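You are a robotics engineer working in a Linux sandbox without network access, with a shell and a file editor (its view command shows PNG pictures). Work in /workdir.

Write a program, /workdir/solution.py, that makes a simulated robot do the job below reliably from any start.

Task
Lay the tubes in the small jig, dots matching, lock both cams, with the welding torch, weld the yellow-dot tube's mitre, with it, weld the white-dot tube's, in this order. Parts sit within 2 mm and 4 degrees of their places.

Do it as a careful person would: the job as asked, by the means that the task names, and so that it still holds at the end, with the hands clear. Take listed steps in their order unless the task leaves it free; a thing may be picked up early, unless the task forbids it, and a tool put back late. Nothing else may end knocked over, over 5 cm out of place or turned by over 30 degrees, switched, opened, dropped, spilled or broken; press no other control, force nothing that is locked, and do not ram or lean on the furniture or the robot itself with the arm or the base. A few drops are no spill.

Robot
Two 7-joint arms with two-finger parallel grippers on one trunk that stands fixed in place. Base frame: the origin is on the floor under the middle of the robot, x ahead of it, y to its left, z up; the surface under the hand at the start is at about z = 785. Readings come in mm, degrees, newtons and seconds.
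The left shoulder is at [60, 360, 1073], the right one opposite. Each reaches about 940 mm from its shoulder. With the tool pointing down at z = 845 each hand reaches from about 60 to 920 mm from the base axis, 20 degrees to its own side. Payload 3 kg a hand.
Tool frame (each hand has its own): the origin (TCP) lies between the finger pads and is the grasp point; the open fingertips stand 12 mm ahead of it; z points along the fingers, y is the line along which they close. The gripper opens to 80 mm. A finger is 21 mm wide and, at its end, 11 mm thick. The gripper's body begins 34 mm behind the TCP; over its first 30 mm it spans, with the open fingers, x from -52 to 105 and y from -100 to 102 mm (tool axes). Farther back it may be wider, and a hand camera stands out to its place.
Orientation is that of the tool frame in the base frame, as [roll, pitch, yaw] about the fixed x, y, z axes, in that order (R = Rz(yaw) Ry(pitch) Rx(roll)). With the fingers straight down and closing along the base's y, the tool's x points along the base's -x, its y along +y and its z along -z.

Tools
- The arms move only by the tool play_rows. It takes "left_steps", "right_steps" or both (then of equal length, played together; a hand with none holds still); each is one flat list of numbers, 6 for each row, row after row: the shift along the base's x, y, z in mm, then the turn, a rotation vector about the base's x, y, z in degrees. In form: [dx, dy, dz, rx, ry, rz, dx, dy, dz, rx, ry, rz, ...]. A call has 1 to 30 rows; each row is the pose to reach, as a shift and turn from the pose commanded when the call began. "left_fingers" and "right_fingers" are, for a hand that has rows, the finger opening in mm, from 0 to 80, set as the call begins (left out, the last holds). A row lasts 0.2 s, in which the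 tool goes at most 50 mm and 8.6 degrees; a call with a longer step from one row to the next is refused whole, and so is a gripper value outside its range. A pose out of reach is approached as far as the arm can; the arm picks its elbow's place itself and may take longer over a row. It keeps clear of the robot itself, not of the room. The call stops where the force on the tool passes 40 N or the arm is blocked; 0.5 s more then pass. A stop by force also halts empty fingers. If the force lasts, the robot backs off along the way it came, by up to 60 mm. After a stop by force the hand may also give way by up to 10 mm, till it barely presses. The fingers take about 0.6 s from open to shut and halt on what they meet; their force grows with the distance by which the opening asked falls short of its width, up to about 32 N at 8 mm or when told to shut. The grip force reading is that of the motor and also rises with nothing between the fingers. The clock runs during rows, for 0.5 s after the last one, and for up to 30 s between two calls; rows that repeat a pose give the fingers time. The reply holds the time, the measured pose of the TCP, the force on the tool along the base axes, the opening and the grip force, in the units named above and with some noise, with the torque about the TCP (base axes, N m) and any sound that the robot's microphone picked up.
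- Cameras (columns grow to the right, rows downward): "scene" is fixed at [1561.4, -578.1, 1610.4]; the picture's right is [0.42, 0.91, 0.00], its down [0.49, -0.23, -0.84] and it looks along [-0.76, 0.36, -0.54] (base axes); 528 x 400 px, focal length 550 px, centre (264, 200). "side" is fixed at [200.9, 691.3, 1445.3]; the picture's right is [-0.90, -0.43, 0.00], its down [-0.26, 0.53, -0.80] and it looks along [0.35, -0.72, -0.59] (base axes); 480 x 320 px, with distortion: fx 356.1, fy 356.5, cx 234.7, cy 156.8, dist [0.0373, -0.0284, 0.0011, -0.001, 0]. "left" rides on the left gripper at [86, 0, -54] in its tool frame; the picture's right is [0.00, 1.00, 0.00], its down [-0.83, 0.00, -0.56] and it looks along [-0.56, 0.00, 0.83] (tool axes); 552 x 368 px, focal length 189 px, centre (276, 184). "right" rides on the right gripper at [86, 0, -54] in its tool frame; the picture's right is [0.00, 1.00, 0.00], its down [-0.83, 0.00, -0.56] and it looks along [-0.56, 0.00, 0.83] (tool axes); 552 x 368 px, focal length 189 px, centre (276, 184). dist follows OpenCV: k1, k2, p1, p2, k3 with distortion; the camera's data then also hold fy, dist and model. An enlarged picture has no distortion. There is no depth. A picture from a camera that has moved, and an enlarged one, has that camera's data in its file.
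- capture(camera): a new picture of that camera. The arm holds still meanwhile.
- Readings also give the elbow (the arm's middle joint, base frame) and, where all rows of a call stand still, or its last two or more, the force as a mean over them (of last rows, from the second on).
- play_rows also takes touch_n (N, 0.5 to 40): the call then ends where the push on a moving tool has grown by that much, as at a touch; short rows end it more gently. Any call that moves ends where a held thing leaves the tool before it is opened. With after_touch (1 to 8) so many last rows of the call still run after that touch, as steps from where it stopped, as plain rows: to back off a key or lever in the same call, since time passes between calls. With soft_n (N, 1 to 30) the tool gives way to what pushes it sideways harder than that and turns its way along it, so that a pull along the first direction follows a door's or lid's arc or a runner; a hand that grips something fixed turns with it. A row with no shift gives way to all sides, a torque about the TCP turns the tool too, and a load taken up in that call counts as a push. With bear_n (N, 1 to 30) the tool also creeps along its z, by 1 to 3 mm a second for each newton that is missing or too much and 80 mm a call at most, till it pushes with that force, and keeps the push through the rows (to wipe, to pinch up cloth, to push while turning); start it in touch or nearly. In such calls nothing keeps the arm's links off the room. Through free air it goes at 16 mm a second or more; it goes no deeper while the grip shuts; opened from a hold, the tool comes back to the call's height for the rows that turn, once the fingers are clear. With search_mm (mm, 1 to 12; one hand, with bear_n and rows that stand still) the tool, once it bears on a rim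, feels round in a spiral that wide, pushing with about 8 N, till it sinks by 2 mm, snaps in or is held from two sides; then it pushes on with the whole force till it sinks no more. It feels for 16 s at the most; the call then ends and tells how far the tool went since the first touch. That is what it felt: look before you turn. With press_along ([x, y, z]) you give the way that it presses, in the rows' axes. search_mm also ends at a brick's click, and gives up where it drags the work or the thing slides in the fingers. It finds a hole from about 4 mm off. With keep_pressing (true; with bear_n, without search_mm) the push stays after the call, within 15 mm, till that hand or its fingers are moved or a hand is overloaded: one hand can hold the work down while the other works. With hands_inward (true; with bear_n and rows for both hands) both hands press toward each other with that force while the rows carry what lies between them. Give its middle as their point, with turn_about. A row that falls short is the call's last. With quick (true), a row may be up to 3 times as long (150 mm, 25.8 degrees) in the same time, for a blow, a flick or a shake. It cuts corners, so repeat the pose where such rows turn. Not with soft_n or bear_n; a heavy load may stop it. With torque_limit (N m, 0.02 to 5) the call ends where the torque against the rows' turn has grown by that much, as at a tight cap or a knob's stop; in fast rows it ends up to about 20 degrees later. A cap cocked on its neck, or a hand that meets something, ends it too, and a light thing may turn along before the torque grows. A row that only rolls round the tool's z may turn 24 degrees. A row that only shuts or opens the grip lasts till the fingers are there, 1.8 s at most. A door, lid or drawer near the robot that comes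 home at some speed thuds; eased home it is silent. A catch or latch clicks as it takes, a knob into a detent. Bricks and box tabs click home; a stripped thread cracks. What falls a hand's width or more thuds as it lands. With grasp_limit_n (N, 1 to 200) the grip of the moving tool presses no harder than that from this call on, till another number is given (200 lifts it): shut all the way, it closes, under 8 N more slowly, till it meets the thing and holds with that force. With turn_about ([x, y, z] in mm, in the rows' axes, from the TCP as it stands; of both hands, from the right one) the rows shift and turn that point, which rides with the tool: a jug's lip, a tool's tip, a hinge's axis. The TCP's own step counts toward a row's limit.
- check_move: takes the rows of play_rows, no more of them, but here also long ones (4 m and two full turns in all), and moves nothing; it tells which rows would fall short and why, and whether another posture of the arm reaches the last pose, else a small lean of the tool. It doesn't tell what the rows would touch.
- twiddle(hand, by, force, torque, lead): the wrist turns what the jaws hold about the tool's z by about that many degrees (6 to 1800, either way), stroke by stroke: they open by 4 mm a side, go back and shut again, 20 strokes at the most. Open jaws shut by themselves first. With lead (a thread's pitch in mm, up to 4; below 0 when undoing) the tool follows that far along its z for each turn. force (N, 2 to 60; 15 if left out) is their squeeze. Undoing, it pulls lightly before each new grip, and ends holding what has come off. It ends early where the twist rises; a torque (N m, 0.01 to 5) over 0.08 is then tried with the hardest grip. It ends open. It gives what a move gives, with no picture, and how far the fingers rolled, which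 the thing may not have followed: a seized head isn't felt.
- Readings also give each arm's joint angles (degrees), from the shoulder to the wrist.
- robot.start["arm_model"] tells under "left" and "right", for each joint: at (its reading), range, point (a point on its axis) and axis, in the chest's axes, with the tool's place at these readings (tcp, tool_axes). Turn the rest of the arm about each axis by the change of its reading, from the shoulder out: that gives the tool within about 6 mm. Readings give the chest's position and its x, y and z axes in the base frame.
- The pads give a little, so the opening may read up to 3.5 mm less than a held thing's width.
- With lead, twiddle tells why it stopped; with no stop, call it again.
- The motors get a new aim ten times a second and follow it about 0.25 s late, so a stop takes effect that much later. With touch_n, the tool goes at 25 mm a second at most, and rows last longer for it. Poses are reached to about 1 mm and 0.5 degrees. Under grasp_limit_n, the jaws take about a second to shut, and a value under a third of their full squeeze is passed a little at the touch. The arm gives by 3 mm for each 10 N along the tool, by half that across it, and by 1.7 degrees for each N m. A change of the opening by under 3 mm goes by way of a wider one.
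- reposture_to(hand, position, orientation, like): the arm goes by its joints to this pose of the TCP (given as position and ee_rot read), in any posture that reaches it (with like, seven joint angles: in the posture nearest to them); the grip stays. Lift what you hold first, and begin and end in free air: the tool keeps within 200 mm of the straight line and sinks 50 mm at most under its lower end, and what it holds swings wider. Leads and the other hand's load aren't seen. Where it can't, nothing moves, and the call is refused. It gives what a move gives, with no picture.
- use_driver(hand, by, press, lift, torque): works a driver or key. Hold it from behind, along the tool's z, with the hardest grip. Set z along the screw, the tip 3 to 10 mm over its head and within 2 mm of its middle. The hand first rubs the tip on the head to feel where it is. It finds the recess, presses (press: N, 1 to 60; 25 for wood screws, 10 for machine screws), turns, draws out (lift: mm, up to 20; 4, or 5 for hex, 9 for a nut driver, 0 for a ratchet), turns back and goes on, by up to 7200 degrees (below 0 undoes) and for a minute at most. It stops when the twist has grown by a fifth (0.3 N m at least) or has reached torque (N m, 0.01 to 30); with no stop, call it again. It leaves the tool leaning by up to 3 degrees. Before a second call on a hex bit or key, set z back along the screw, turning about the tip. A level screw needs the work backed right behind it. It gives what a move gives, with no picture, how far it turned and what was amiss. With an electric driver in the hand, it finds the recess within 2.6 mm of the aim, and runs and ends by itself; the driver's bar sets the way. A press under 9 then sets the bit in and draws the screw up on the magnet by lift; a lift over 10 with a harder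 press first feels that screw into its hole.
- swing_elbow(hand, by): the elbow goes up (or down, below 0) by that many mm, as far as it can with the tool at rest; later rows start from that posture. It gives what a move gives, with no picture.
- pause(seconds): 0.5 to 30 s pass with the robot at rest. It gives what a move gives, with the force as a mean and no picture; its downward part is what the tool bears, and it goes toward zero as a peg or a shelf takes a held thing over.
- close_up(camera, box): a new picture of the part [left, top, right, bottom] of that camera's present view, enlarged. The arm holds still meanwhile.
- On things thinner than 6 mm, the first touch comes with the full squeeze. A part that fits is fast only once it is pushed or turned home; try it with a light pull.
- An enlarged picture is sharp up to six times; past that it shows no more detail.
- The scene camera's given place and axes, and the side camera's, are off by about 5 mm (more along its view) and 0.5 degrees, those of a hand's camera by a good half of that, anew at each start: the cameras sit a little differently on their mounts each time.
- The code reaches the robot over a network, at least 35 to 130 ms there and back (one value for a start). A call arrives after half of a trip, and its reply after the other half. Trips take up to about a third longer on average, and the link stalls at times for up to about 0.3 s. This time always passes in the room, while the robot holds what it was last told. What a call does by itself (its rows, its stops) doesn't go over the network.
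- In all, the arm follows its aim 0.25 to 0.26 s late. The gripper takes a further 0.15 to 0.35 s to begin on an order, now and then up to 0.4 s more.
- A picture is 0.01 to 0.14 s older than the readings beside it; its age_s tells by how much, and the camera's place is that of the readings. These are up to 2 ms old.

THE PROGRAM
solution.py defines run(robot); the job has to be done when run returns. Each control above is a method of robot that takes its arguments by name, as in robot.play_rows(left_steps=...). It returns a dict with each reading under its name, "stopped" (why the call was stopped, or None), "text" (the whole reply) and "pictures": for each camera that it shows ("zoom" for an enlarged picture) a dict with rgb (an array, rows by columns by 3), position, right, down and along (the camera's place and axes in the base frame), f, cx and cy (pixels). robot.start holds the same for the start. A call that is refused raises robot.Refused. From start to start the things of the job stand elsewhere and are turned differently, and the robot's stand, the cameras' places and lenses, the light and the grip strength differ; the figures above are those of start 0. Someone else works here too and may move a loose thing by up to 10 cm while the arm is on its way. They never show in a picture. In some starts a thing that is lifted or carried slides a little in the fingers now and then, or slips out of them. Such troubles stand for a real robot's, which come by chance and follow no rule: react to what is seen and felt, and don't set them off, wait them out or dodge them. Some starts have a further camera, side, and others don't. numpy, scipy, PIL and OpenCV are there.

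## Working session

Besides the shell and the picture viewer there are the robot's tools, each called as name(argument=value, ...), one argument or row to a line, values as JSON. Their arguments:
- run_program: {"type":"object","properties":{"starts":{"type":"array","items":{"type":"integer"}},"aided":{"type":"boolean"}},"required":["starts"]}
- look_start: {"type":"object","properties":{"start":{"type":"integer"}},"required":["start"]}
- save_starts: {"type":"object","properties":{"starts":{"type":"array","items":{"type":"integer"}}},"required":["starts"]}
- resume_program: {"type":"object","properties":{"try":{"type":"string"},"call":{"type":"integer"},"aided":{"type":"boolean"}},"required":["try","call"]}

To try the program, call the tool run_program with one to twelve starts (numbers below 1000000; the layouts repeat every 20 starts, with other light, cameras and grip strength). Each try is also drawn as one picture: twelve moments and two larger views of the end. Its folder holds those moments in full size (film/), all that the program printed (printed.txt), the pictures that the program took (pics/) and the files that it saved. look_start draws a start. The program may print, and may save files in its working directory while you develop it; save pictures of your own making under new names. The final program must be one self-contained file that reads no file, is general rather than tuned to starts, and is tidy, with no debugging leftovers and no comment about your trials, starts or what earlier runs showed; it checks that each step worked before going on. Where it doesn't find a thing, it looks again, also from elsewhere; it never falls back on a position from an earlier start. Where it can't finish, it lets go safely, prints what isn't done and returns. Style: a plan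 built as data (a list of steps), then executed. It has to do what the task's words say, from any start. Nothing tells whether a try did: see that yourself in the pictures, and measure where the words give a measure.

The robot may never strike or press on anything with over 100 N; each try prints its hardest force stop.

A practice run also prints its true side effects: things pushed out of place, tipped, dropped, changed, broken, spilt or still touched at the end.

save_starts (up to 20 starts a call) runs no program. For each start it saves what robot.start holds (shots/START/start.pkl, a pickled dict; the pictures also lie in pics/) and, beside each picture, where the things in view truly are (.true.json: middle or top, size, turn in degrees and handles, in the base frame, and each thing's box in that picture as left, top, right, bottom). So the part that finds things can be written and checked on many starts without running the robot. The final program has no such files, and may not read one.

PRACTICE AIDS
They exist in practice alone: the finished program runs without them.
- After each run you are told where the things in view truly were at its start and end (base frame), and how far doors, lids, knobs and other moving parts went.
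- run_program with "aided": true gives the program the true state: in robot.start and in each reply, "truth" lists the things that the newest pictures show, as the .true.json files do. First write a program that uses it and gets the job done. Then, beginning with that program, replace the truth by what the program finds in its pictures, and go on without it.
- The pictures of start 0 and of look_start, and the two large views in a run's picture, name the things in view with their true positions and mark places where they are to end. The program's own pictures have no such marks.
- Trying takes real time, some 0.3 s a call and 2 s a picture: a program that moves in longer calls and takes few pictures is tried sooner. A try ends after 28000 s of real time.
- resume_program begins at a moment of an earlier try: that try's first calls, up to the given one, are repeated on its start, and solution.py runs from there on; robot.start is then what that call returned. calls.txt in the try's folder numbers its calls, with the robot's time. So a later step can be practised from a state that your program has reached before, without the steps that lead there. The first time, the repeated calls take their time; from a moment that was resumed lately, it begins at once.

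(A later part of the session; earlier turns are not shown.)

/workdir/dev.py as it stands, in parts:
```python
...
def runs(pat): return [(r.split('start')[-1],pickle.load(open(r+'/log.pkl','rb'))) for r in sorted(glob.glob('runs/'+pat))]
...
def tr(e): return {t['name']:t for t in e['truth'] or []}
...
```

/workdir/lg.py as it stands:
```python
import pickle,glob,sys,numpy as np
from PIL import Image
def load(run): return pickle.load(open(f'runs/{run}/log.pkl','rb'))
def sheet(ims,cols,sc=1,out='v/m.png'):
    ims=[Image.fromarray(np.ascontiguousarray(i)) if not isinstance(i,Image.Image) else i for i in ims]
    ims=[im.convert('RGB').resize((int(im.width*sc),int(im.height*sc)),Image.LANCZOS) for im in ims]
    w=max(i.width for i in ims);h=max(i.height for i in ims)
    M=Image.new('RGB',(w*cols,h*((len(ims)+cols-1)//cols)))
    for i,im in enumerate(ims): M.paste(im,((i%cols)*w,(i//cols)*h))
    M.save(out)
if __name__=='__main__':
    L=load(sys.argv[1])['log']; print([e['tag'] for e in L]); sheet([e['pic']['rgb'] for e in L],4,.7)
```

```bash
cd /workdir && sed -n 420,500p src/h_job.py && cat src/b_dots.py src/c_shapes.py src/d_parts.py
```

```text
    def weld_run(self, part, start, end):
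        """One pull of the trigger along a stretch of a seam; the push is deepened if the switch didn't click."""
        spots = np.r_[np.linspace(start, end, round((end - start) / WELD_STEP) + 1), end]
        self.guide_torch([self.seam_point(part, spot) - self.seam_point(part, start) for spot in spots],
                         [self.trigger_depth] * (len(spots) - 1) + [TRIGGER_RELEASED])
        if 'click' not in self.rig.readings['text']:
            self.trigger_depth += 0.8

    def bare_stretches(self, part):
        """The stretches of a seam that show no bead."""
        middle = self.seam_point(part, SEAM_LENGTH / 2, 0)
        self.left.look(middle, 220, -90, 36, radius=30)
        return []

    def weld(self, part):
        stretches = [(SEAM_MARGIN, SEAM_LENGTH - SEAM_MARGIN)]
        for attempt in range(ATTEMPTS):
            self.take_torch()
            if not (self.hover(part) and self.measure_tip()):
                if attempt % 2 and self.holds_torch():
                    self.put_torch_back()
                continue
            turn, pulls = (self.right.pose @ self.torch_in_hand).R, 0
            if self.right.move(self.torch_at(self.seam_point(part, -3, 3), turn), speed=10, touch_n=5):
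                if self.reach_trigger():
                    while pulls < len(stretches) and self.line_up(part, stretches[pulls][0]):
                        self.weld_run(part, *stretches[pulls])
                        pulls += 1
                    self.left.move(self.left.pose @ Pose([0, TRIGGER_READY, 0]))
                self.back_away()
            self.right.move(self.right.pose.raised(30), self.right.pose.shifted([0, -90, 50]), speed=20)
            if pulls:
                stretches = self.bare_stretches(part)
                self.left.move(self.left.pose.shifted([0, 150, 80]))
            if not stretches:
                return
        raise Setback(f"the {part.name}'s mitre could not be welded")


PLAN = [
    ('find the jig', Job.find_jig),
    ('clear the way to the jig', Job.clear_jig),
    ('measure the jig', Job.measure_jig),
    ('lay the red-dot bar', Job.lay, BAR),
    ('lay the yellow-dot tube', Job.lay, YELLOW),
    ('lay the white-dot tube', Job.lay, WHITE),
    ('lock the yellow cam', Job.lock, YELLOW_CAM),
    ('lock the white cam', Job.lock, WHITE_CAM),
    ('check the parts', Job.check_parts),
    ('take the torch', Job.take_torch),
    ("weld the yellow-dot tube's mitre", Job.weld, YELLOW),
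    ("weld the white-dot tube's mitre", Job.weld, WHITE),
    ('put the torch back', Job.put_torch_back),
    ('take the hands clear', Job.withdraw),
]


def run(robot):
    job = Job(robot)
    for number, (title, action, *arguments) in enumerate(PLAN):
        try:
            action(job, *arguments)
        except (Setback, robot.Refused) as reason:
            print(f'Stopped: {reason}. Not done: ' + '; '.join(step[0] for step in PLAN[number:]) + '.')
            return
    print('The job is done.')


def plane_grid(centre, half_x, half_y, step):
    """Points of a level patch; rows run along x and columns along y."""
    xs = np.arange(-half_x, half_x + step / 2, step)
    ys = np.arange(-half_y, half_y + step / 2, step)
    return np.stack(np.meshgrid(xs, ys, [0.0], indexing='ij'), -1)[:, :, 0] + centre


def tint(rgb, colour):
    """How strongly each pixel has the colour of a paint dot."""
    r, g, b = np.moveaxis(rgb.astype(np.float32), -1, 0)
    if colour == 'red':
        return r - np.maximum(g, b)
    if colour == 'yellow':
        return np.minimum(r, g) - b
    return 2 * np.minimum(np.minimum(r, g), b) - np.maximum(np.maximum(r, g), b)


DOT_RADIUS = 7.0
DOT_CONTRAST = 45.0


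def dot_map(view, colour, grid, step):
    """From 0 to 1: how much each place of a level grid stands out from all sides like a dot."""
    patch = tint(view.sample(view.rgb, grid), colour)
    ring = np.radians(np.arange(0, 360, 45))

    def around(radius):
        shifts = np.c_[np.cos(ring), np.sin(ring)] * radius / step
        return [cv2.warpAffine(patch, np.float32([[1, 0, dx], [0, 1, dy]]), patch.shape[::-1],
                               borderValue=255) for dx, dy in shifts]

    patch = cv2.GaussianBlur(patch, (0, 0), 1.0 / step)
    inner, outer = np.sort(around(DOT_RADIUS - 3), 0), np.sort(around(DOT_RADIUS + 3), 0)
    return np.clip((inner[1] - outer[-2]) / DOT_CONTRAST, 0, 1)


def dot_centre(view, colour, guess, reach=8.0):
    """Middle of a whole, round dot near `guess`, at that height; None if there is none."""
    step = 0.5
    grid = plane_grid(guess, reach + 12, reach + 12, step)
    strength = cv2.GaussianBlur(dot_map(view, colour, grid, step), (0, 0), 1.5 / step)
    strength[np.linalg.norm(grid - guess, axis=-1) > reach] = 0
    peak = np.unravel_index(strength.argmax(), strength.shape)
    if strength[peak] < 0.15:
        return None
    centre, angles = grid[peak], np.radians(np.arange(0, 360, 10))
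    spokes = np.c_[np.cos(angles), np.sin(angles), 0 * angles]
    radii = np.arange(3.0, 11.01, 0.25)
    image = cv2.GaussianBlur(tint(view.rgb, colour), (0, 0), 0.6)
    for _ in range(3):
        profiles = view.sample(image, centre + spokes[:, None] * radii[:, None])
        fall = np.maximum(profiles[:, :-1] - profiles[:, 1:], 0) ** 3 + 1e-6
        rim = fall @ (radii[1:] - 0.125) / fall.sum(1)
        circle = least_squares(lambda c: spokes[:, :2] @ c[:2] + c[2] - rim, [0, 0, DOT_RADIUS],
                               loss='cauchy', f_scale=0.3)
        centre = centre + [*circle.x[:2], 0]
    round_enough = np.mean(np.abs(circle.fun) < 0.6) > 0.8 and abs(circle.x[2] - DOT_RADIUS) < 1.0
    return centre if round_enough else None


# ---------------------------------------------------------------- the jig

# The jig's frame: the origin is the inner red dot on the plate's top, y points to the cams.
TABLE_Z = 785.0
PLATE_THICKNESS = 10.0
PAINT = 0.6
JIG_DOTS = [('red', (0.0, 0.0, PAINT)), ('red', (0.0, -22.6, PAINT)),
            ('yellow', (-67.9, 76.0, PAINT)), ('yellow', (-91.6, 68.0, PAINT)),
            ('white', (67.9, 76.0, PAINT)), ('white', (91.6, 68.0, PAINT))]


def search_jig(view, centre, half_x, half_y):
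    """Rough pose of the jig, from the pattern of its six dots; None if it isn't seen."""
    step = 2.0
    grid = plane_grid([centre[0], centre[1], TABLE_Z + PLATE_THICKNESS], half_x, half_y, step)
    maps = {colour: cv2.GaussianBlur(cv2.dilate(dot_map(view, colour, grid, step), None), (0, 0), 1)
            for colour in ('red', 'yellow', 'white')}
    best, found = 2.4, None
    for yaw in np.arange(-30, 31, 1.5):
        votes = 0
        for colour, place in JIG_DOTS:
            dx, dy, _ = rotation(z=yaw) @ place / step
            votes = votes + cv2.warpAffine(maps[colour], np.float32([[1, 0, -dy], [0, 1, -dx]]),
                                           grid.shape[1::-1])
        if votes.max() > best:
            best = votes.max()
            found = Pose(grid[np.unravel_index(votes.argmax(), votes.shape)], rotation(z=yaw))
    return found


def calibrate(pictures, jig):
    """Fit a hand camera's mount and the jig's pose to the dots in several pictures.

    Returns (mount, jig), or None if too few dots were seen or they disagree."""
    def unpack(x):
        return x[:7], Pose(x[7:10], rotation(z=x[10]))

    def misfit(x, sightings):
        mount, pose = unpack(x)
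        views = [View(picture, mount) for picture in pictures]
        errors = [(views[i].project(pose @ place) - pixel) / 0.25 for i, place, pixel in sightings]
        expected = np.r_[mount / [3, 3, 4, 0.4, 0.4, 0.4, 0.5], (x[9] - TABLE_Z - PLATE_THICKNESS) / 2]
        return np.concatenate(errors + [expected])

    x = np.r_[np.zeros(7), jig.p, jig.yaw]
    for reach in (12.0, 4.0):
        mount, jig = unpack(x)
        sightings = []
        for i, picture in enumerate(pictures):
            view = View(picture, mount)
            for colour, place in JIG_DOTS:
                seen = dot_centre(view, colour, jig @ place, reach)
                if seen is not None:
                    sightings.append((i, place, view.project(seen)))
        if len(sightings) < 3 * len(pictures):
            return None
        fit = least_squares(misfit, x, args=(sightings,), loss='soft_l1')
        x = fit.x
    DBG.update(n=len(sightings), fun=fit.fun, s=sightings)
    return unpack(x) if np.median(np.abs(fit.fun)) < 2.0 else None
DBG={}


# ---------------------------------------------------------------- shapes and their outlines

class Prism:
    """A convex outline, listed anticlockwise, raised to a height; the origin is its middle."""

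    def __init__(self, corners, height, dot=False):
        corners = np.array(corners, float)
        spans = np.roll(corners, -1, 0) - corners
        sides = np.c_[unit(spans[:, ::-1] * [1, -1]), np.zeros(len(spans))]
        up = np.array([0.0, 0.0, 1.0])
        edges = []
        for i, (corner, span) in enumerate(zip(corners, spans)):
            start, span = np.r_[corner, height / 2], np.r_[span, 0.0]
            edges += [(start, span, sides[i], up), (start - height * up, span, sides[i], -up),
                      (start, -height * up, sides[i], sides[i - 1])]
        rows = []
        for start, span, face, other in edges:
            count = int(min(norm(span) / 2.5, 24))
            rows += [(start + span * (k + 1) / (count + 1), unit(span), face, other) for k in range(count)]
        for angle in range(0, 360, 15) if dot else ():
            spoke, tangent, _ = rotation(z=angle).T
            rows.append((DOT_RADIUS * spoke + (height / 2 + PAINT) * up, tangent, up, up))
        self.points, self.tangents, self.faces, self.others = np.moveaxis(np.array(rows), 1, 0)

    def outline(self, eye):
        """Points and directions of the edges that show from `eye`."""
        sight = unit(eye - self.points)
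        shown = np.maximum((sight * self.faces).sum(1), (sight * self.others).sum(1)) > 0.05
        return self.points[shown], self.tangents[shown]


class Edges:
    """The edges in a view, for telling how well a shape at some pose lies on them."""

    def __init__(self, view, blur):
        self.view = view
        shade = cv2.GaussianBlur(np.log(view.rgb.astype(np.float32) + 25), (0, 0), blur)
        gx, gy = (cv2.Sobel(shade, -1, *order, scale=blur / 8) for order in ((1, 0), (0, 1)))
        self.tensor = np.dstack([(gx * gx).mean(2), (gx * gy).mean(2), (gy * gy).mean(2)])

    def strengths(self, points, tangents):
        """From 0 to 1: how clear an edge runs through each point in the given direction."""
        tx, ty = np.moveaxis(unit(self.view.project(points + tangents) - self.view.project(points)), -1, 0)
        xx, xy, yy = np.moveaxis(self.view.sample(self.tensor, points), -1, 0)
        along = xx * tx * tx + 2 * xy * tx * ty + yy * ty * ty
        across = np.sqrt(np.maximum(xx + yy - 5 * along, 0))
        return across / (across + 0.04)



def matches(edges, shape, pose, moves):
    """How well the shape lies on the edges after each move (shift and turn in its own frame)."""
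    turns = pose.R @ Rotation.from_rotvec(moves[:, 3:], degrees=True).as_matrix()
    turns, places = turns.transpose(0, 2, 1), (pose @ moves[:, :3])[:, None]
    total = 0.0
    for one in edges:
        points, tangents = shape.outline(pose.inverse @ one.view.pose.p)
        total = total + one.strengths(points @ turns + places, tangents @ turns).mean(1)
    return total / len(edges)


def match(edges, shape, pose):
    return float(matches(edges, shape, pose, np.zeros((1, 6)))[0])


def fit(edges, shape, pose, spread, about=(0.0, 0.0, 0.0), rounds=10, count=160):
    """The best pose near `pose`, and its match, by a narrowing random search.

    `spread` gives the likely shifts and turns in the shape's frame; the turns go round `about`."""
    rng = np.random.default_rng(0)
    root, about = np.diag(np.array(spread, float)), np.array(about)
    for _ in range(rounds):
        tries = rng.normal(size=(count, len(root))) @ root * (np.arange(count) > 0)[:, None]
        moves = tries.copy()
        moves[:, :3] += about - Rotation.from_rotvec(tries[:, 3:], degrees=True).apply(about)
        best = np.argsort(-matches(edges, shape, pose, moves))[:count // 10]
        pose = pose @ Pose(moves[best[0], :3], rotation(*moves[best[0], 3:]))
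        root = np.linalg.qr(np.vstack([0.35 * root, 0.8 * (tries[best] - tries[best[0]]) / np.sqrt(len(best))]))[1]
    return pose, match(edges, shape, pose)


# ---------------------------------------------------------------- the three parts

SECTION = 25.0


class Part:
    """A mitred square tube: x runs along it, z out of its dotted face; `seat` is in the jig's frame."""

    def __init__(self, name, colour, corners, seat):
        self.name, self.colour, self.seat = name, colour, seat
        self.shape = Prism(corners, SECTION, dot=True)


BAR = Part('red-dot bar', 'red', [(-80, -12.5), (80, -12.5), (55, 12.5), (-55, 12.5)],
           Pose([0, 0, 12.5]))
YELLOW = Part('yellow-dot tube', 'yellow', [(-70, -12.5), (70, -12.5), (45, 12.5), (-70, 12.5)],
              Pose([-67.5, 57.5, 12.5], rotation(z=-90)))
WHITE = Part('white-dot tube', 'white', [(-70, -12.5), (45, -12.5), (70, 12.5), (-70, 12.5)],
             Pose([67.5, 57.5, 12.5], rotation(z=-90)))
DOT_IN_PART = np.array([0.0, 0.0, SECTION / 2 + PAINT])


def peaks(strength, count, spacing):
    """Indices of the highest separate peaks of a map."""
    tops = np.argwhere((strength == cv2.dilate(strength, np.ones((spacing, spacing)))) & (strength > 0))
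    return sorted(map(tuple, tops), key=lambda index: -strength[index])[:count]


def search_part(views, part, centre, half_x, half_y):
    """Pose and match of a part that lies on the table with its dot up."""
    step = 2.0
    grid = plane_grid([centre[0], centre[1], TABLE_Z + SECTION + PAINT], half_x, half_y, step)
    dots = cv2.GaussianBlur(sum(dot_map(view, part.colour, grid, step) for view in views), (0, 0), 1.5)
    edges = [Edges(view, 1.2) for view in views]
    found = []
    for index in peaks(dots, 4, 9):
        turns = [Pose(grid[index] - DOT_IN_PART, rotation(z=yaw)) for yaw in range(0, 360, 3)]
        rough = max(turns, key=lambda pose: match(edges, part.shape, pose))
        for pose in (rough, rough @ Pose(R=rotation(z=180))):
            found.append(fit(edges, part.shape, pose, (1.5, 1.5, 0, 0, 0, 1.5), rounds=6, count=80))
    DBG['found']=found
    return max(found, key=lambda item: item[1], default=(None, 0.0))
```

```bash
cd /workdir && cat src/e_torch.py src/f_jig.py build.sh hook.py rep.py lw.py res.py
```

```text
# ---------------------------------------------------------------- the torch

class Rods:
    """Round bodies, each a chain of (x, y, radius) in the plane z = 0, with rims that show as edges."""

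    def __init__(self, chains, rims=(), spacing=3.0):
        rows = []
        for chain in chains:
            for start, end in zip(np.array(chain[:-1]), np.array(chain[1:])):
                length = norm(end[:2] - start[:2])
                count = max(1, round(length / spacing))
                rows += [np.r_[start + (end - start) * (k + 0.5) / count, (end - start) / length]
                         for k in range(count)]
        x, y, self.radii, dx, dy, self.tapers = np.array(rows).T
        self.centres, self.axes = np.c_[x, y, 0 * x], np.c_[dx, dy, 0 * x]
        rows = []
        for (x, y, radius), facing in rims:
            axis = np.r_[facing, 0.0]
            for angle in range(0, 360, 20):
                spoke = rotation(*(unit(axis) * angle))[:, 2]
                rows.append(([x, y, 0] + radius * spoke, np.cross(unit(axis), spoke), spoke, axis))
        self.rims = np.moveaxis(np.array(rows), 1, 0)

    def outline(self, eye):
        """Points and directions of the silhouette and the rims as they show from `eye`."""
        sight = eye - self.centres
        side = np.cross(self.axes, sight)
        offside = np.linalg.norm(side, axis=1, keepdims=True)
        toward = np.cross(side, self.axes) / offside
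        lean = np.clip((self.radii + self.tapers * (sight * self.axes).sum(1))[:, None] / offside, -1, 1)
        normals = [lean * toward + sign * np.sqrt(1 - lean ** 2) * side / offside for sign in (1, -1)]
        points, tangents, spokes, ends = self.rims
        sight = unit(eye - points)
        shown = np.maximum((sight * spokes).sum(1), (sight * ends).sum(1)) > 0.1
        return (np.vstack([self.centres + n * self.radii[:, None] for n in normals] + [points[shown]]),
                np.vstack([self.axes + n * self.tapers[:, None] for n in normals] + [tangents[shown]]))


# The torch's frame: the origin is the handle's middle, x points to the cable, y to the trigger.
BEND = 50.0
NOZZLE_AXIS = rotation(z=-BEND) @ [-1.0, 0.0, 0.0]
WIRE_TIP = np.array([-254.6, 84.7, 0.0])
HANDLE_RADIUS = 18.5
SCREW = np.array([-59.7, 0.0, -HANDLE_RADIUS])
SCREW_RADIUS = 2.3


def on_nozzle(behind_tip, radius):
    return (*(WIRE_TIP - behind_tip * NOZZLE_AXIS)[:2], radius)


HANDLE_RODS = [[(-85, 0, 10.5), (-76, 0, 16), (-45, 0, 18), (-25, 0, 16.3), (45, 0, 16.6), (62, 0, 18)],
               [(-62, 26, 4.3), (-16, 26, 4.3)], [(-97, 0, 9.3), (-85, 0, 9.3)]]
HANDLE_RIMS = [((-97, 0, 9.3), (-1, 0)), ((-85, 0, 9.5), (1e-3, 0)), ((-14, 26, 3.5), (1, 0))]
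NECK_ROD = ([(-98, 0, 6.8)]
            + [(-166 - 38 * np.sin(a), 38 - 38 * np.cos(a), 6.8) for a in np.radians(np.arange(0, 51, 10))]
            + [on_nozzle(70, 6.8)])
NOZZLE_ROD = [on_nozzle(63, 9.5), on_nozzle(26.8, 9.5), on_nozzle(10.8, 7)]
NOZZLE_RIMS = [(on_nozzle(10.8, 7), NOZZLE_AXIS[:2]), (on_nozzle(64.3, 9.5), 1e-3 * NOZZLE_AXIS[:2])]
HANDLE = Rods(HANDLE_RODS, HANDLE_RIMS)
TORCH = Rods(HANDLE_RODS + [NECK_ROD, NOZZLE_ROD], HANDLE_RIMS + NOZZLE_RIMS)
SWAN_NECK = Rods([NECK_ROD[1:], NOZZLE_ROD], NOZZLE_RIMS)
NOZZLE = Rods([NOZZLE_ROD], NOZZLE_RIMS, spacing=1.5)
TRIGGER_MIDDLE = np.array([-40.0, 25.0, 0.0])


def search_torch(views, centre, half_x, half_y):
    """Pose and match of the torch lying on the table, found by way of its red trigger."""
    step = 2.0
    grid = plane_grid([centre[0], centre[1], TABLE_Z + HANDLE_RADIUS], half_x, half_y, step)
    red = sum(tint(view.sample(view.rgb, grid), 'red') for view in views)
    red = np.maximum(cv2.GaussianBlur(red, (0, 0), 1) - cv2.GaussianBlur(red, (0, 0), 6) - 8, 0)
    coarse, fine = ([Edges(view, blur) for view in views] for blur in (1.8, 1.0))
    found = []
    for index in peaks(cv2.GaussianBlur(red, (0, 0), 6), 8, 15):
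        turns = [Pose(grid[index], rotation(z=yaw) @ rotation(x=side)) @ Pose(-TRIGGER_MIDDLE)
                 for yaw in range(0, 360, 3) for side in (0, 180)]
        for pose in sorted(turns, key=lambda pose: -match(coarse, TORCH, pose))[:2]:
            found.append(fit(coarse, TORCH, pose, (7, 4, 0, 0, 0, 3), rounds=6))
    found = [fit(fine, TORCH, pose, (3, 1.5, 0, 2, 0.3, 1)) for pose, _ in sorted(found, key=lambda item: -item[1])[:3]]
    return max(found, key=lambda item: item[1], default=(None, 0.0))


def find_screw(view):
    """Where the bright screw head on the held torch's dark handle is, from its place and size; or None."""
    grey = view.rgb.mean(2).astype(np.float32)
    shade, found = np.log(grey + 10), []
    for radius in (6.5, 8, 10, 12.5, 15.5, 19):
        blobs = cv2.GaussianBlur(shade, (0, 0), 0.5 * radius) - cv2.GaussianBlur(shade, (0, 0), radius)
        for row, column in np.add(peaks(blobs[40:290, 230:322], 3, 15), [40, 230]):
            reach = int(1.7 * radius)
            dy, dx = np.mgrid[-reach:reach + 1, -reach:reach + 1]
            patch, spread = grey[row + dy, column + dx], np.hypot(dx, dy) / radius
            ring = patch[(spread > 1.35) & (spread < 1.7)]
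            dark, bright = np.median(ring), np.median(patch[spread < 0.7])
            cover = np.clip(2 * (patch - dark) / max(bright - dark, 1) - 0.5, 0, 1) * (spread < 1.5)
            if bright < 1.2 * np.percentile(ring, 95) + 5:
                continue
            offsets = np.c_[dx.ravel(), dy.ravel()]
            moments = np.cov(offsets.T, aweights=cover.ravel() + 1e-9, ddof=0)
            across, down = 2 * np.sqrt(np.diag(moments))
            if 0.5 < down / across < 1.3 and cover.sum() > 0.93 * np.pi * across * down:
                pixel = np.average(offsets, 0, cover.ravel()) + [column + 0.5, row + 0.5]
                ray = view.rays(pixel)
                depth = SCREW_RADIUS * view.f / (across - 0.6) / (ray @ view.pose.R[:, 2])
                found.append((np.log(bright / (dark + 5)) - abs(np.log(across / radius)), view.pose.p + depth * ray))
    return max(found, key=lambda item: item[0], default=(0, None))[1]


# ---------------------------------------------------------------- cams and cable

class Cam:
    """A cam lever; its angle is 0 when open and 90 when locked."""

    def __init__(self, colour, side):
        self.colour, self.side = colour, side

    def knob(self, angle):
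        """Pose of the knob's middle in the jig's frame."""
        lever = Pose([67.5 * self.side, 147.5, 34.5], rotation(z=-angle * self.side))
        return lever @ Pose([-45.0 * self.side, 0, 0])


YELLOW_CAM, WHITE_CAM = Cam('yellow', -1), Cam('white', 1)
KNOB = Prism([rotation(z=angle)[:2, 0] * 9 for angle in range(0, 360, 45)], 19.0)


def cam_angle(view, jig, cam):
    """The lever's angle and how clearly its knob shows there."""
    angles, image = np.arange(-10.0, 105.0), tint(view.rgb, cam.colour)
    spokes = np.array([rotation(z=angle)[0] for angle in range(0, 360, 15)])
    tops = np.array([(jig @ cam.knob(angle)).p + [0, 0, 9.5] for angle in angles])[:, None]
    edges = Edges(view, 1.5)
    rim = edges.strengths(tops + 9 * spokes, np.cross(spokes, [0, 0, 1.0]) + 0 * tops).mean(1)
    paint = view.sample(image, tops + 6 * spokes).mean(1)
    clearness = rim * paint / max(paint.max(), 1.0)
    return angles[clearness.argmax()], clearness.max()


def cable_across(view, jig):
    """From 0 to 1: how clearly a long dark band of the cable's width lies over the jig's plate."""
    shade = cv2.GaussianBlur(np.log(view.rgb.astype(np.float32).mean(2) + 10), (0, 0), 0.7)
    clearest = 0.0
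    for yaw in range(0, 180, 5):
        grid = jig @ Pose([0, 85, 30], rotation(z=yaw)) @ plane_grid([0, 0, 0], 190, 190, 1.5)
        patch = cv2.blur(view.sample(shade, grid), (1, 7))
        rise = np.roll(patch, -1, 1) - np.roll(patch, 1, 1)
        sides = [cv2.dilate(np.roll(sign * rise, -5 * sign, 1), np.ones((1, 3))) for sign in (1, -1)]
        uneven = cv2.dilate(np.abs(np.roll(patch, -2, 0) - np.roll(patch, 2, 0)), np.ones((1, 5)))
        band = cv2.blur(np.clip((np.minimum(*sides) - 2 * uneven) / 0.15, 0, 1), (1, 50))
        local = jig.inverse @ grid
        on_plate = (np.abs(local[..., 0]) < 90) & (np.abs(local[..., 1] - 70) < 100)
        clearest = max(clearest, band[on_plate].max())
    return clearest
#!/bin/bash
cd /workdir; cat src/[a-h]_*.py > main.py; cat main.py hook.py "$@" > solution.py; python3 -c "import solution"


# ======== development hooks ========
import pickle as _pk, sys as _sys, functools as _ft, time as _time
np.set_printoptions(precision=2,suppress=True,linewidth=200)
_STATES=[]; _LOG=[]; _ST={'stack':[]}
def _w(*a):
    with open('log.txt','a') as f: f.write(' '*len(_ST['stack'])+' '.join(_fmt(x) for x in a)+'\n')
def _fmt(x):
    if isinstance(x,Pose): return '<%s %s>'%(np.round(x.p,1),np.round(Rotation.from_matrix(x.R).as_euler('xyz',degrees=True),1))
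    if isinstance(x,(tuple,list)): return '('+' '.join(_fmt(y) for y in x)+')'
    if isinstance(x,(float,np.floating)): return '%.2f'%x
    if isinstance(x,Part): return x.colour
    if isinstance(x,Cam): return x.colour+'cam'
    if isinstance(x,(View,Job,dict)): return '.'
    return str(x)
class _Spy:
    def __init__(s,r): s.r=r; s.start=dict(r.start); s.Refused=r.Refused; s.n=0; s.last=r.start
    def __getattr__(s,k):
        def f(**a):
            s.n+=1
            _STATES.append((s.n-1,_freeze(_ST['job'])))
            try: r=getattr(s.r,k)(**a)
            except s.r.Refused as e: _w('REFUSED',k,str(e)); raise
            if k in('capture','close_up'):
                P=r['pictures'][a['camera'] if k=='capture' else 'zoom']; job=_ST['job']
                _LOG.append(dict(tag='/'.join(_ST['stack']),n=s.n,hand=a['camera'],pic=P,truth=r.get('truth'),mount=getattr(job,a['camera']).mount,jig=job.jig and (job.jig.p,job.jig.R),
                    left=(job.left.pose.p,job.left.pose.R),right=(job.right.pose.p,job.right.pose.R),held=job.torch_in_hand and (job.torch_in_hand.p,job.torch_in_hand.R)))
                _ST['T']={t['name']:t for t in r.get('truth') or []}
                _w('#%d pic %d'%(s.n,len(_LOG)-1),a['camera'])
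            else:
                s.last=r
                ex=[l for l in r['text'].split('\n') if not any(l.startswith(q) for q in('clock','left_','right_','chest','left joints','right joints','stops so'))]
                if k!='pause' or ex:
                    hs=[h for h in('left','right') if h+'_steps' in a or a.get('hand')==h]
                    _w('#%d'%s.n,r['clock'],k[:4],*[(h[0],len(a.get(h+'_steps',[]))//6,r[h+'_position'],'F',r[h+'_wrist_force'],'T',np.array(r[h+'_ft_torque'])@Rotation.from_euler('xyz',r[h+'_ee_rot'],degrees=True).as_matrix(),'gap',r[h+'_finger_gap'],'q',[int(x) for x in r[h+'_joint angles']]) for h in hs],'!!' if ex else '',*ex)
            return r
        return f
def _trace(f,name):
    @_ft.wraps(f)
    def g(*a,**k):
        lab=name+''.join(':'+x.colour for x in a if isinstance(x,(Part,Cam)))
        _w('>',lab); _ST['stack'].append(lab)
        try: r=f(*a,**k)
        finally: _ST['stack'].pop()
        ex=_ST['job'].torch_in_hand if 'steady' in name or 'tip' in name else None
        _w('<',lab,r,*(['tip in hand',ex@WIRE_TIP,ex] if ex else [])); return r
    return g
_SKIP={'welding_turn','guide_torch','tip','holds_part','holds_torch','torch_at','seam_point','trigger_pose','lifting_path','park','twist'}
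_orig={}
for _k,_v in list(vars(Job).items()):
    if callable(_v) and not _k.startswith('_') and _k not in _SKIP: _orig[_v]=_trace(_v,_k); setattr(Job,_k,_orig[_v])
PLAN=[(t,_orig.get(f,f),*a) for t,f,*a in PLAN]
def _show(name):
    f=globals()[name]
    def g(*a,**k):
        r=f(*a,**k); _w('  =',name,r); return r
    globals()[name]=g
for _k in('search_jig','calibrate','cable_across','search_part','search_torch','cam_angle'): _show(_k)
_init=Job.__init__
def _init2(s,robot): _ST['job']=s; _init(s,robot)
Job.__init__=_init2
_run=run
def run(robot):
    t=_time.time()
    try: _run(_Spy(robot))
    finally: _pk.dump(dict(log=_LOG,states=_STATES),open('log.pkl','wb')); _w('real s',_time.time()-t)
def _thaw(v):
    if isinstance(v,tuple) and len(v)==2 and getattr(v[1],'shape',0)==(3,3): return Pose(*v)
    if isinstance(v,dict): return {{p.colour:p for p in (BAR,YELLOW,WHITE)}.get(k,k):_thaw(x) for k,x in v.items()}
    return v
def _fr(v):
    if isinstance(v,Pose): return (v.p,v.R)
    if isinstance(v,dict): return {getattr(k,'colour',k):_fr(x) for k,x in v.items()}
    return v
def _freeze(job):
    st={k:_fr(v) for k,v in vars(job).items() if k not in('rig','left','right')}
    st['mounts']={h:getattr(job,h).mount for h in('left','right')}; return st
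import sys,re
from dev import *
pat=sys.argv[1]; ims=[]
for r in sorted(glob.glob('runs/'+pat)):
    if not glob.glob(r+'/log.pkl'): continue
    print('==',r)
    lines=open(r+'/log.txt').read().split('\n'); stack=[]; last=''
    for l in lines:
        t=l.strip()
        if t.startswith('>'): stack.append(t[2:])
        if t.startswith('#'): last=t.split()[0]
        if '!!' in t:
            m=t.split('!!')[1].strip()
            if not (m=='heard: click' or 'as much as was asked' in m) or '-a' in sys.argv: print('  ',last,stack[-1],':',m[:150])
        if 'REFUSED' in t: print('  ',last,t[:200])
        if t.startswith('<'):
            stack.pop()
            if (' False' in t and 'holds' not in t and 'steady' not in t) or re.match(r'< (pick_part|find_part|find_torch)\S* None',t): print('  ',last,t[:60])
        if t.startswith('real'): print('  ',t)
    D=pickle.load(open(r+'/log.pkl','rb'))
    for e in D['log']:
        if 'bare_str' in e['tag']:
            v=View(e['pic'],e['mount']); J=Pose(*e['jig']); sx=-1 if 'yellow' in e['tag'] else 1
            g=J@Pose([67.5*sx,0,26],rotation(z=90 if sx<0 else 180)@rotation(z=45))@plane_grid([0,0,0],13,27,.15)
            im=v.sample(v.rgb,g).copy(); cv2.putText(im,r.split('start')[1]+e['tag'][5],(2,16),0,.6,(0,255,0),2); ims.append(im)
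if ims: sheet(ims,4,1)
import sys,re
run,a,b=sys.argv[1],int(sys.argv[2]),int(sys.argv[3]); on=False
for l in open(f'runs/{run}/log.txt'):
    t=l.strip(); m=re.match(r'#(\d+)',t)
    if m: on=a<=int(m.group(1))<=b
    if on and not t.startswith('> torch_is') and not re.match(r'#\d+ pic',t):
        t=re.sub(r'(\.\d)0\b',r'\1',t); t=re.sub(r' +',' ',t)
        if '-q' not in sys.argv: t=re.sub(r' q \([^)]*\)','',t)
        print(t[:260])
#!/usr/bin/env python3
"""res.py RUN CALL extra.py : build solution.py that restores the job's state at that call and runs dev(job)"""
import sys,pickle,subprocess,numpy as np
run,call,extra=sys.argv[1],int(sys.argv[2]),sys.argv[3]
D=pickle.load(open(f'/workdir/runs/{run}/log.pkl','rb'))
if 'states' in D:
    st=[s for n,s in D['states'] if n<=call][-1]
else:
    L=[e for e in D['log'] if e['n']<=call+2]
    st=dict(jig=L[-1]['jig'],torch_in_hand=L[-1]['held'],mounts={e['hand']:e['mount'] for e in L},torch_rest=(np.array([621.9,-248.5,803.5]),np.array([[.795,.606,0],[.606,-.795,0],[0,0,-1.]])))
open('/tmp/res_extra.py','w').write(f'''
_STATE=_pk.loads({pickle.dumps(st,0)!r})
def _resume(robot):
    job=Job(robot); robot.n={call}
    for k,v in _STATE.items():
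        if k=='mounts':
            for h,m in v.items(): getattr(job,h).mount=m
        else: setattr(job,k,_thaw(v))
    dev(job)
_run=_resume
'''+open(extra).read())
subprocess.run(['/workdir/build.sh','/tmp/res_extra.py'])
```

```bash
cd /workdir && ls runs | tail -12 && python3 lw.py $(ls runs | grep '026.*start3$') 100 170 | cut -c1-220
```

```text
025_start0
025_start1
025_start10
025_start13
025_start14
025_start3
025_start4
025_start9
026_start13
026_start14
026_start3
026_start4
< look_at_grip:white <[-26.8 0.9 14.5] [ 178.8 16.5 -179.7]>
#102 201.1 play (l 8 (733.0 -102.1 841.7) F (0.1 0.3 -1.8) T [0.02 0.04 0. ] gap 24.5)
#103 202.2 play (l 2 (734.2 -102.1 841.9) F (-0.6 0.0 -0.7) T [ 0.03 0.03 -0.02] gap 24.5)
#104 203.2 play (l 2 (733.1 -102.5 842.4) F (-0.1 -0.7 -1.7) T [ 0.01 0.01 -0. ] gap 24.5)
#105 205.2 play (l 8 (732.6 -102.6 833.2) F (0.3 -0.2 0.0) T [-0.01 0.07 0. ] gap 24.5) !! stopped in row 7 (left hand): the force on the tool changed by as much as was asked; the commanded pose now lies on the row's lin
#106 206.9 play (l 5 (733.1 -101.5 872.0) F (1.0 0.0 -1.3) T [-0.01 0.02 -0.02] gap 24.5)
> look_at_grip:white
< look_at_grip:white <[-28. 1.5 15.2] [ 178.6 22.3 -178.9]>
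#109 210.9 play (l 8 (734.3 -103.2 842.0) F (0.0 -0.4 -1.1) T [-0.02 -0. -0. ] gap 24.5)
#110 212.0 play (l 2 (733.9 -102.0 842.7) F (1.3 0.0 -1.9) T [-0.03 -0. 0.01] gap 24.5)
#111 214.2 play (l 8 (732.2 -104.3 823.8) F (-4.9 -1.8 4.7) T [ 0.2 -0.28 0.41] gap 24.5)
#112 216.1 play (l 6 (735.3 -101.3 867.1) F (0.7 -0.3 -1.6) T [ 0.02 0.05 -0.01] gap 24.5)
> look_at_grip:white
< look_at_grip:white <[-27.9 1.6 15.8] [ 178.1 22.1 -178.2]>
#115 219.8 play (l 7 (732.9 -99.5 844.1) F (0.3 -0.1 -0.4) T [0.01 0.02 0.01] gap 24.5)
#116 220.8 play (l 2 (735.5 -100.1 843.8) F (0.1 0.5 -1.1) T [-0.02 0.03 0.02] gap 24.5)
#117 221.9 play (l 2 (734.5 -100.8 843.5) F (-0.2 0.2 -1.5) T [-0.03 0.02 0.01] gap 24.5)
#118 223.9 play (l 8 (733.4 -100.2 835.5) F (0.4 -0.4 -1.7) T [0.03 0.04 0.01] gap 24.5) !! stopped in row 7 (left hand): the force on the tool changed by as much as was asked; the commanded pose now lies on the row's li
#119 225.5 play (l 5 (731.3 -103.7 873.5) F (-0.4 -0.3 -0.9) T [-0.02 -0. 0.01] gap 24.5)
< seat_part:white False
#120 230.2 play (l 20 (575.8 281.0 831.2) F (1.1 -0.2 -0.9) T [-0.01 0.02 0. ] gap 24.5)
#121 232.9 play (l 9 (576.1 276.9 808.4) F (0.8 0.5 -2.2) T [ 0.03 -0. 0. ] gap 24.5) !! stopped in row 9 (left hand): the force on the tool changed by as much as was asked; the commanded pose now lies on the row's line,
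#122 234.5 play (l 4 (575.3 275.9 808.7) F (0.0 0.1 -0.7) T [0. 0.01 0.02] gap 35.6)
#123 236.2 play (l 5 (576.4 276.9 843.7) F (-0.8 1.2 0.2) T [-0.03 0.01 -0. ] gap 35.6)
> is_seated:white
< is_seated:white False
> find_part:white
#126 242.3 play (l 21 (704.9 225.8 1099.7) F (0.8 0.5 -0.2) T [-0. 0.01 0.01] gap 35.6)
#129 247.5 play (l 16 (645.7 290.9 1093.5) F (0.4 -0.5 -0.3) T [ 0.02 -0. -0.01] gap 35.6)
#132 254.3 play (l 24 (596.8 184.0 1102.3) F (0.2 0.2 1.0) T [-0. 0.03 0. ] gap 35.6)
= search_part (<[645.4 -49.1 797.5] [ 0. 0. -179.9]> 0.27)
= search_part (<[649. -49.4 797.5] [ 0. 0. 178.3]> 0.22)
= search_part (<[579.5 253. 797.5] [ 0. 0. -78.4]> 0.61)
< find_part:white <[579.5 253. 797.5] [ 0. 0. -78.4]>
> pick_part:white
> choose_grip:white
< choose_grip:white <[-23. 0. 11.5] [180. 15. 180.]>
#135 265.4 play (l 25 (574.5 275.6 842.3) F (-1.4 1.1 0.1) T [ 0.01 -0.03 -0. ] gap 35.6)
#138 267.9 play (l 2 (574.9 275.8 829.5) F (-0.5 -0.6 -0.7) T [0.02 0.01 0.03] gap 35.6)
#139 269.0 play (l 2 (575.6 274.4 828.0) F (0.3 0.1 0.3) T [0.01 0.01 0.04] gap 35.6)
#140 270.0 play (l 2 (575.1 275.3 829.1) F (-0.5 -0.3 0.3) T [-0.01 -0.03 -0.02] gap 35.6)
#141 271.7 play (l 5 (576.4 274.7 808.0) F (0.9 -0.5 0.0) T [-0.01 -0. 0.04] gap 35.6)
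#142 273.5 play (l 4 (576.4 274.7 808.1) F (0.1 0.8 0.3) T [-0.05 0.03 0.01] gap 24.3)
< pick_part:white <[-22.3 1.2 10.6] [-179.6 14.7 180. ]>
> seat_part:white
#143 278.6 play (l 22 (733.5 -103.6 870.7) F (0.0 -0.7 -1.2) T [-0.01 -0.01 -0.01] gap 24.3)
> look_at_grip:white
< look_at_grip:white <[-25.7 1. 13.1] [-179.6 15.8 -179.3]>
#146 282.5 play (l 8 (732.6 -102.7 840.1) F (0.7 -0.5 -0.6) T [ 0.04 0.03 -0.01] gap 24.3)
#147 283.5 play (l 2 (733.5 -103.0 840.6) F (0.0 0.6 -1.0) T [-0.02 -0.01 0.01] gap 24.3)
#148 284.6 play (l 2 (733.5 -103.1 840.5) F (-0.6 0.0 -1.5) T [ 0.03 0.02 -0.01] gap 24.3)
#149 286.9 play (l 8 (733.9 -104.0 832.5) F (1.6 -0.3 0.7) T [0.02 0.07 0.03] gap 24.3) !! stopped in row 8 (left hand): the force on the tool changed by as much as was asked; the commanded pose now lies on the row's lin
#150 288.5 play (l 5 (733.4 -102.7 869.0) F (0.2 0.4 -0.7) T [ 0.04 0.03 -0.01] gap 24.3)
> look_at_grip:white
< look_at_grip:white <[-26.1 1.1 12.4] [-178.9 18.9 -178.7]>
#153 292.4 play (l 8 (732.8 -106.0 838.3) F (0.2 -0.1 -0.7) T [ 0.01 0.02 -0.01] gap 24.3)
#154 293.4 play (l 2 (734.2 -104.3 840.0) F (-0.4 0.1 -1.4) T [-0.02 0.03 -0.02] gap 24.3)
#155 294.5 play (l 2 (734.0 -103.3 841.1) F (-0.2 0.7 -1.7) T [-0.04 0.02 0.01] gap 24.3)
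#156 296.6 play (l 8 (735.2 -104.0 832.8) F (-0.3 0.3 -0.5) T [-0.02 0.07 -0. ] gap 24.3) !! stopped in row 7 (left hand): the force on the tool changed by as much as was asked; the commanded pose now lies on the row's l
#157 298.2 play (l 5 (733.7 -103.5 870.3) F (1.3 0.0 -1.2) T [-0.02 0.03 -0.02] gap 24.3)
> look_at_grip:white
< look_at_grip:white <[-24.5 0.2 10.2] [ 179.4 20.5 -179.9]>
#160 302.3 play (l 8 (732.4 -103.2 837.2) F (0.0 -0.7 -1.3) T [-0.01 0.03 0. ] gap 24.3)
#161 303.4 play (l 2 (732.2 -103.1 837.4) F (-0.3 0.5 -1.4) T [0. 0.02 0. ] gap 24.3)
#162 304.4 play (l 2 (733.3 -102.7 838.3) F (-0.7 0.1 -0.9) T [-0.01 0.02 -0.01] gap 24.3)
#163 306.3 play (l 8 (732.2 -104.1 832.0) F (0.3 -0.9 -1.2) T [ 0.01 0.03 -0.01] gap 24.3) !! stopped in row 6 (left hand): the force on the tool changed by as much as was asked; the commanded pose now lies on the row's 
#164 308.0 play (l 5 (733.3 -102.2 869.7) F (-0.7 0.1 -0.3) T [-0.01 0.02 -0.03] gap 24.3)
< seat_part:white False
#165 312.6 play (l 20 (577.7 272.1 827.8) F (0.3 0.0 -1.4) T [-0.01 0.05 0.01] gap 24.3)
#166 314.9 play (l 8 (575.8 278.0 807.6) F (-1.2 1.5 3.6) T [-0.04 -0.42 0.03] gap 24.2)
#167 317.1 play (l 4 (575.7 277.9 807.5) F (-0.5 0.7 0.9) T [-0. -0.02 0.01] gap 35.7)
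#168 318.8 play (l 5 (575.7 276.9 840.2) F (-0.5 -0.4 -0.3) T [-0.02 -0.02 0.02] gap 35.7)
> is_seated:white
< is_seated:white False
> find_part:white
```

```bash
cd /workdir && cat dev.py t17.py; nproc; free -g
```

```text
import glob,pickle,time,numpy as np
from lg import sheet
exec(''.join(open(f).read() for f in sorted(glob.glob('/workdir/src/[a-f]_*.py'))))
np.set_printoptions(precision=2,suppress=True,linewidth=200)
def runs(pat): return [(r.split('start')[-1],pickle.load(open(r+'/log.pkl','rb'))) for r in sorted(glob.glob('runs/'+pat))]
def pics(D,pre): return [e for e in D['log'] if e['tag'].startswith(pre)]
def tr(e): return {t['name']:t for t in e['truth'] or []}
def torch_true(T):
    import lib1
    G,R=lib1.torch_truth(T); return Pose(G,R@rotation(z=1.2)@np.diag([1,1,-1.]))
def draw(view,shape,pose,k=1,col=(0,255,0),im=None):
    im=cv2.resize(view.rgb,None,fx=k,fy=k,interpolation=cv2.INTER_CUBIC) if im is None else im
    p,t=shape.outline(pose.inverse@view.pose.p)
    for u in view.project(pose@p)*k:
        if abs(u).max()<5000: cv2.circle(im,(int(u[0]),int(u[1])),0 if k<2 else 1,col,-1)
    return im
def diff(P,Q): D=Q.inverse@P; return np.r_[D.p,rotation_vector(D.R)]
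from dev import *
import sys
TRIGGER_REST = Pose([-14.0, 30.0, 2.0], rotation(z=-10) @ DOWN) @ Pose([8.0, -32.0, 0.0])
first=True
for r in sys.argv[1:]:
  for name,D in runs(r):
    for i,e in enumerate(D['log']):
        if 'line_up' in e['tag']:
            T=tr(e)
            if 'torch trigger' not in T: continue
            if first: print(T['torch trigger']); first=False
            h=Pose(*e['held']); h=h.shifted([0,-(h@[13,0,1.5])[1],0])
            d=(Pose(*e['right'])@h@TRIGGER_REST).inverse@Pose(*e['left'])
            t=T['torch trigger']
            print(name,e['n'],e['tag'][5],'push',-d.p[1].round(1),'dx,dz',d.p[[0,2]].round(1),'angle',[v for k,v in t.items() if k in('at','turned_to','angle','value','joint')] or t.get('turn'))
2
               total        used        free      shared  buff/cache   available
Mem:               3           0           3           0           0           3
Swap:              0           0           0
```

```bash
cd /workdir && python3 lw.py 026_start3 88 101 | cut -c1-220; python3 lw.py 026_start3 171 200 | cut -c1-200; cat > t18.py <<'E'
from dev import *
import sys
for pat in sys.argv[1:]:
  for name,D in runs(pat):
    for i,e in enumerate(D['log']):
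        if 'look_at_grip' in e['tag'] or ('pick_part' in e['tag']) or e['tag'].endswith(('lay:white','lay:yellow','lay:red')):
            T=tr(e); c=e['tag'].split(':')[1].split('/')[0]
            for k,t in T.items():
                if c in k and ('tube' in k or 'bar' in k):
                    if i<0: print(t)
                    print(name,i,e['n'],e['tag'][-22:],k,{q:t[q] for q in t if q not in('name','box','boxes','size')})
E
python3 t18.py 026_start3 | cut -c1-260
```

```text
= search_part (<[643.5 -49.8 797.5] [ 0. 0. 176.1]> 0.26)
= search_part (<[579.8 256.2 797.5] [ 0. 0. -79.]> 0.51)
= search_part (<[579.6 256. 797.5] [ 0. 0. -79.1]> 0.61)
< find_part:white <[579.6 256. 797.5] [ 0. 0. -79.1]>
> pick_part:white
> choose_grip:white
< choose_grip:white <[-23. 0. 11.5] [180. 15. 180.]>
#89 175.1 play (l 2 (597.6 185.5 1102.9) F (0.8 -0.6 0.1) T [-0.02 -0.01 -0.03] gap 34.4)
#90 178.6 repo (l 0 (597.1 185.2 1103.0) F (-1.0 0.0 -0.7) T [ 0.01 -0.01 0.01] gap 34.4)
#91 184.2 play (l 25 (576.2 277.5 840.0) F (0.5 0.1 1.4) T [ 0.04 -0.01 -0.01] gap 34.4)
#94 186.8 play (l 2 (575.2 279.6 829.8) F (0.0 -0.9 0.6) T [0.02 0.01 0.03] gap 34.4)
#95 187.8 play (l 2 (574.4 278.5 828.5) F (-0.4 0.2 -0.3) T [-0.01 -0.01 -0.04] gap 34.4)
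#96 188.9 play (l 2 (574.7 278.3 828.8) F (0.1 0.5 -0.8) T [-0. 0.02 0. ] gap 34.4)
#97 190.3 play (l 4 (575.0 278.2 810.1) F (-0.3 -0.5 0.8) T [-0.02 0.01 0.01] gap 34.4)
#98 192.1 play (l 4 (575.4 278.0 809.4) F (-0.8 0.5 0.7) T [0.01 0.02 0.03] gap 24.5)
< pick_part:white <[-22.6 0.2 11.9] [ 179.9 14.9 -180. ]>
> seat_part:white
#99 197.2 play (l 22 (733.4 -103.3 871.8) F (-0.8 -0.3 -1.3) T [ 0.01 0.02 -0.01] gap 24.5)
> look_at_grip:white
< look_at_grip:white <[-26.8 0.9 14.5] [ 178.8 16.5 -179.7]>
#171 325.0 play (l 21 (705.6 224.4 1100.4) F (0.4 0.9 -0.5) T [ 0. -0. 0.02] gap 35.7)
#174 329.9 play (l 15 (644.0 292.1 1092.4) F (0.4 -0.8 -0.8) T [ 0.01 -0.02 0.02] gap 35.7)
#177 336.7 play (l 24 (598.2 185.3 1104.6) F (-0.3 0.5 -0.1) T [-0.02 0.02 0.01] gap 35.7)
= search_part (<[645.6 -49.9 797.5] [ 0. 0. 179.7]> 0.27)
= search_part (<[682.5 -48.7 797.5] [ 0. 0. -176.3]> 0.27)
= search_part (<[579.7 256.2 797.5] [ 0. 0. -78.7]> 0.6)
< find_part:white <[579.7 256.2 797.5] [ 0. 0. -78.7]>
> pick_part:white
> choose_grip:white
< choose_grip:white <[-23. 0. 11.5] [180. 15. 180.]>
#180 349.1 play (l 25 (573.9 278.1 838.3) F (-0.4 -0.1 -0.5) T [ 0.01 -0.03 -0.02] gap 35.7)
#183 351.6 play (l 2 (575.8 279.1 829.3) F (-0.6 0.2 0.7) T [ 0.02 -0. -0.05] gap 35.7)
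#184 352.7 play (l 2 (575.0 277.7 829.4) F (0.6 -0.9 0.1) T [ 0.01 0.02 -0.01] gap 35.7)
#185 353.7 play (l 2 (574.4 278.9 828.1) F (-0.5 1.0 -0.5) T [-0. -0.01 -0.01] gap 35.7)
#186 355.2 play (l 4 (574.4 277.9 810.0) F (0.1 -0.5 -0.2) T [-0.01 0.01 -0.01] gap 35.7)
#187 356.8 play (l 4 (574.7 278.1 810.1) F (-0.3 0.4 0.0) T [-0.02 0.01 -0. ] gap 24.5)
< pick_part:white <[-22.8 -0.4 12.6] [180. 14.9 179.6]>
> seat_part:white
#188 361.9 play (l 22 (732.2 -103.1 871.7) F (-0.3 -0.1 -1.3) T [-0.03 -0.01 -0.01] gap 24.5)
> look_at_grip:white
< look_at_grip:white <[-24.8 -0.1 12.4] [178.2 14.2 179.4]>
#191 365.9 play (l 8 (734.2 -104.5 839.7) F (0.0 -0.3 -1.7) T [-0.02 -0.01 -0. ] gap 24.5)
#192 367.0 play (l 2 (732.0 -104.6 840.2) F (0.1 0.0 -1.0) T [ 0.01 -0. 0.01] gap 24.5)
#193 368.1 play (l 2 (731.9 -104.7 839.9) F (0.1 0.5 -1.9) T [-0. 0.02 0.02] gap 24.5)
#194 370.3 play (l 8 (732.4 -103.5 820.4) F (-1.5 -0.7 3.4) T [ 0.09 -0.2 -0.07] gap 24.5)
< seat_part:white True
#195 372.6 play (l 4 (732.4 -103.5 820.5) F (0.1 0.1 0.4) T [-0.01 -0.01 0.03] gap 35.4)
#196 374.2 play (l 5 (733.2 -104.6 854.4) F (0.3 -1.3 0.3) T [-0. -0.02 0.03] gap 35.4)
> is_seated:white
< is_seated:white True
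< lay:white None
> lock:yellow
#199 381.0 play (l 23 (640.9 -39.1 904.2) F (0.4 -0.2 0.3) T [0.05 0.01 0.01] gap 29.7)
3 11 39 lay:red/pick_part:red mitred bar {'centre': [680.0, 133.0, 797.0], 'yaw': -114.0, 'tilt': 0, 'foot_top_z': [785.0, 810.0]}
3 12 47 t:red/look_at_grip:red mitred bar {'centre': [665.0, -187.0, 859.0], 'yaw': -90.0, 'tilt': 0, 'foot_top_z': [847.0, 872.0]}
3 13 56 lay:red mitred bar {'centre': [665.0, -188.0, 807.0], 'yaw': -90.0, 'tilt': 0, 'foot_top_z': [795.0, 820.0]}
3 14 60 ellow/pick_part:yellow yellow-dot tube {'centre': [576.0, 53.0, 797.0], 'yaw': -177.0, 'tilt': 0, 'foot_top_z': [785.0, 810.0]}
3 15 68 ow/look_at_grip:yellow yellow-dot tube {'centre': [598.0, -127.0, 860.0], 'yaw': -90.0, 'tilt': 0, 'foot_top_z': [847.0, 872.0]}
3 16 76 lay:yellow yellow-dot tube {'centre': [597.0, -128.0, 807.0], 'yaw': -90.0, 'tilt': 0, 'foot_top_z': [795.0, 820.0]}
3 17 79 :white/pick_part:white white-dot tube {'centre': [580.0, 256.0, 797.0], 'yaw': -79.0, 'tilt': 0, 'foot_top_z': [785.0, 810.0]}
3 21 93 :white/pick_part:white white-dot tube {'centre': [580.0, 256.0, 797.0], 'yaw': -79.0, 'tilt': 0, 'foot_top_z': [785.0, 810.0]}
3 22 101 ite/look_at_grip:white white-dot tube {'centre': [734.0, -126.0, 860.0], 'yaw': -89.0, 'tilt': 0, 'foot_top_z': [848.0, 873.0]}
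3 23 108 ite/look_at_grip:white white-dot tube {'centre': [733.0, -124.0, 859.0], 'yaw': -90.0, 'tilt': 4, 'foot_top_z': [842.0, 876.0]}
3 24 114 ite/look_at_grip:white white-dot tube {'centre': [736.0, -123.0, 854.0], 'yaw': -90.0, 'tilt': 4, 'foot_top_z': [837.0, 871.0]}
3 25 125 lay:white white-dot tube {'centre': [580.0, 253.0, 797.0], 'yaw': -79.0, 'tilt': 0, 'foot_top_z': [785.0, 810.0]}
3 29 137 :white/pick_part:white white-dot tube {'centre': [580.0, 253.0, 797.0], 'yaw': -79.0, 'tilt': 0, 'foot_top_z': [785.0, 810.0]}
3 30 145 ite/look_at_grip:white white-dot tube {'centre': [734.0, -125.0, 860.0], 'yaw': -90.0, 'tilt': 0, 'foot_top_z': [848.0, 873.0]}
3 31 152 ite/look_at_grip:white white-dot tube {'centre': [733.0, -124.0, 857.0], 'yaw': -90.0, 'tilt': 3, 'foot_top_z': [841.0, 873.0]}
3 32 159 ite/look_at_grip:white white-dot tube {'centre': [734.0, -125.0, 858.0], 'yaw': -90.0, 'tilt': 5, 'foot_top_z': [839.0, 877.0]}
3 33 170 lay:white white-dot tube {'centre': [580.0, 256.0, 797.0], 'yaw': -79.0, 'tilt': 0, 'foot_top_z': [785.0, 810.0]}
3 37 182 :white/pick_part:white white-dot tube {'centre': [580.0, 256.0, 797.0], 'yaw': -79.0, 'tilt': 0, 'foot_top_z': [785.0, 810.0]}
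3 38 190 ite/look_at_grip:white white-dot tube {'centre': [732.0, -126.0, 859.0], 'yaw': -90.0, 'tilt': 0, 'foot_top_z': [847.0, 872.0]}
3 39 198 lay:white white-dot tube {'centre': [733.0, -126.0, 807.0], 'yaw': -90.0, 'tilt': 0, 'foot_top_z': [795.0, 820.0]}
```

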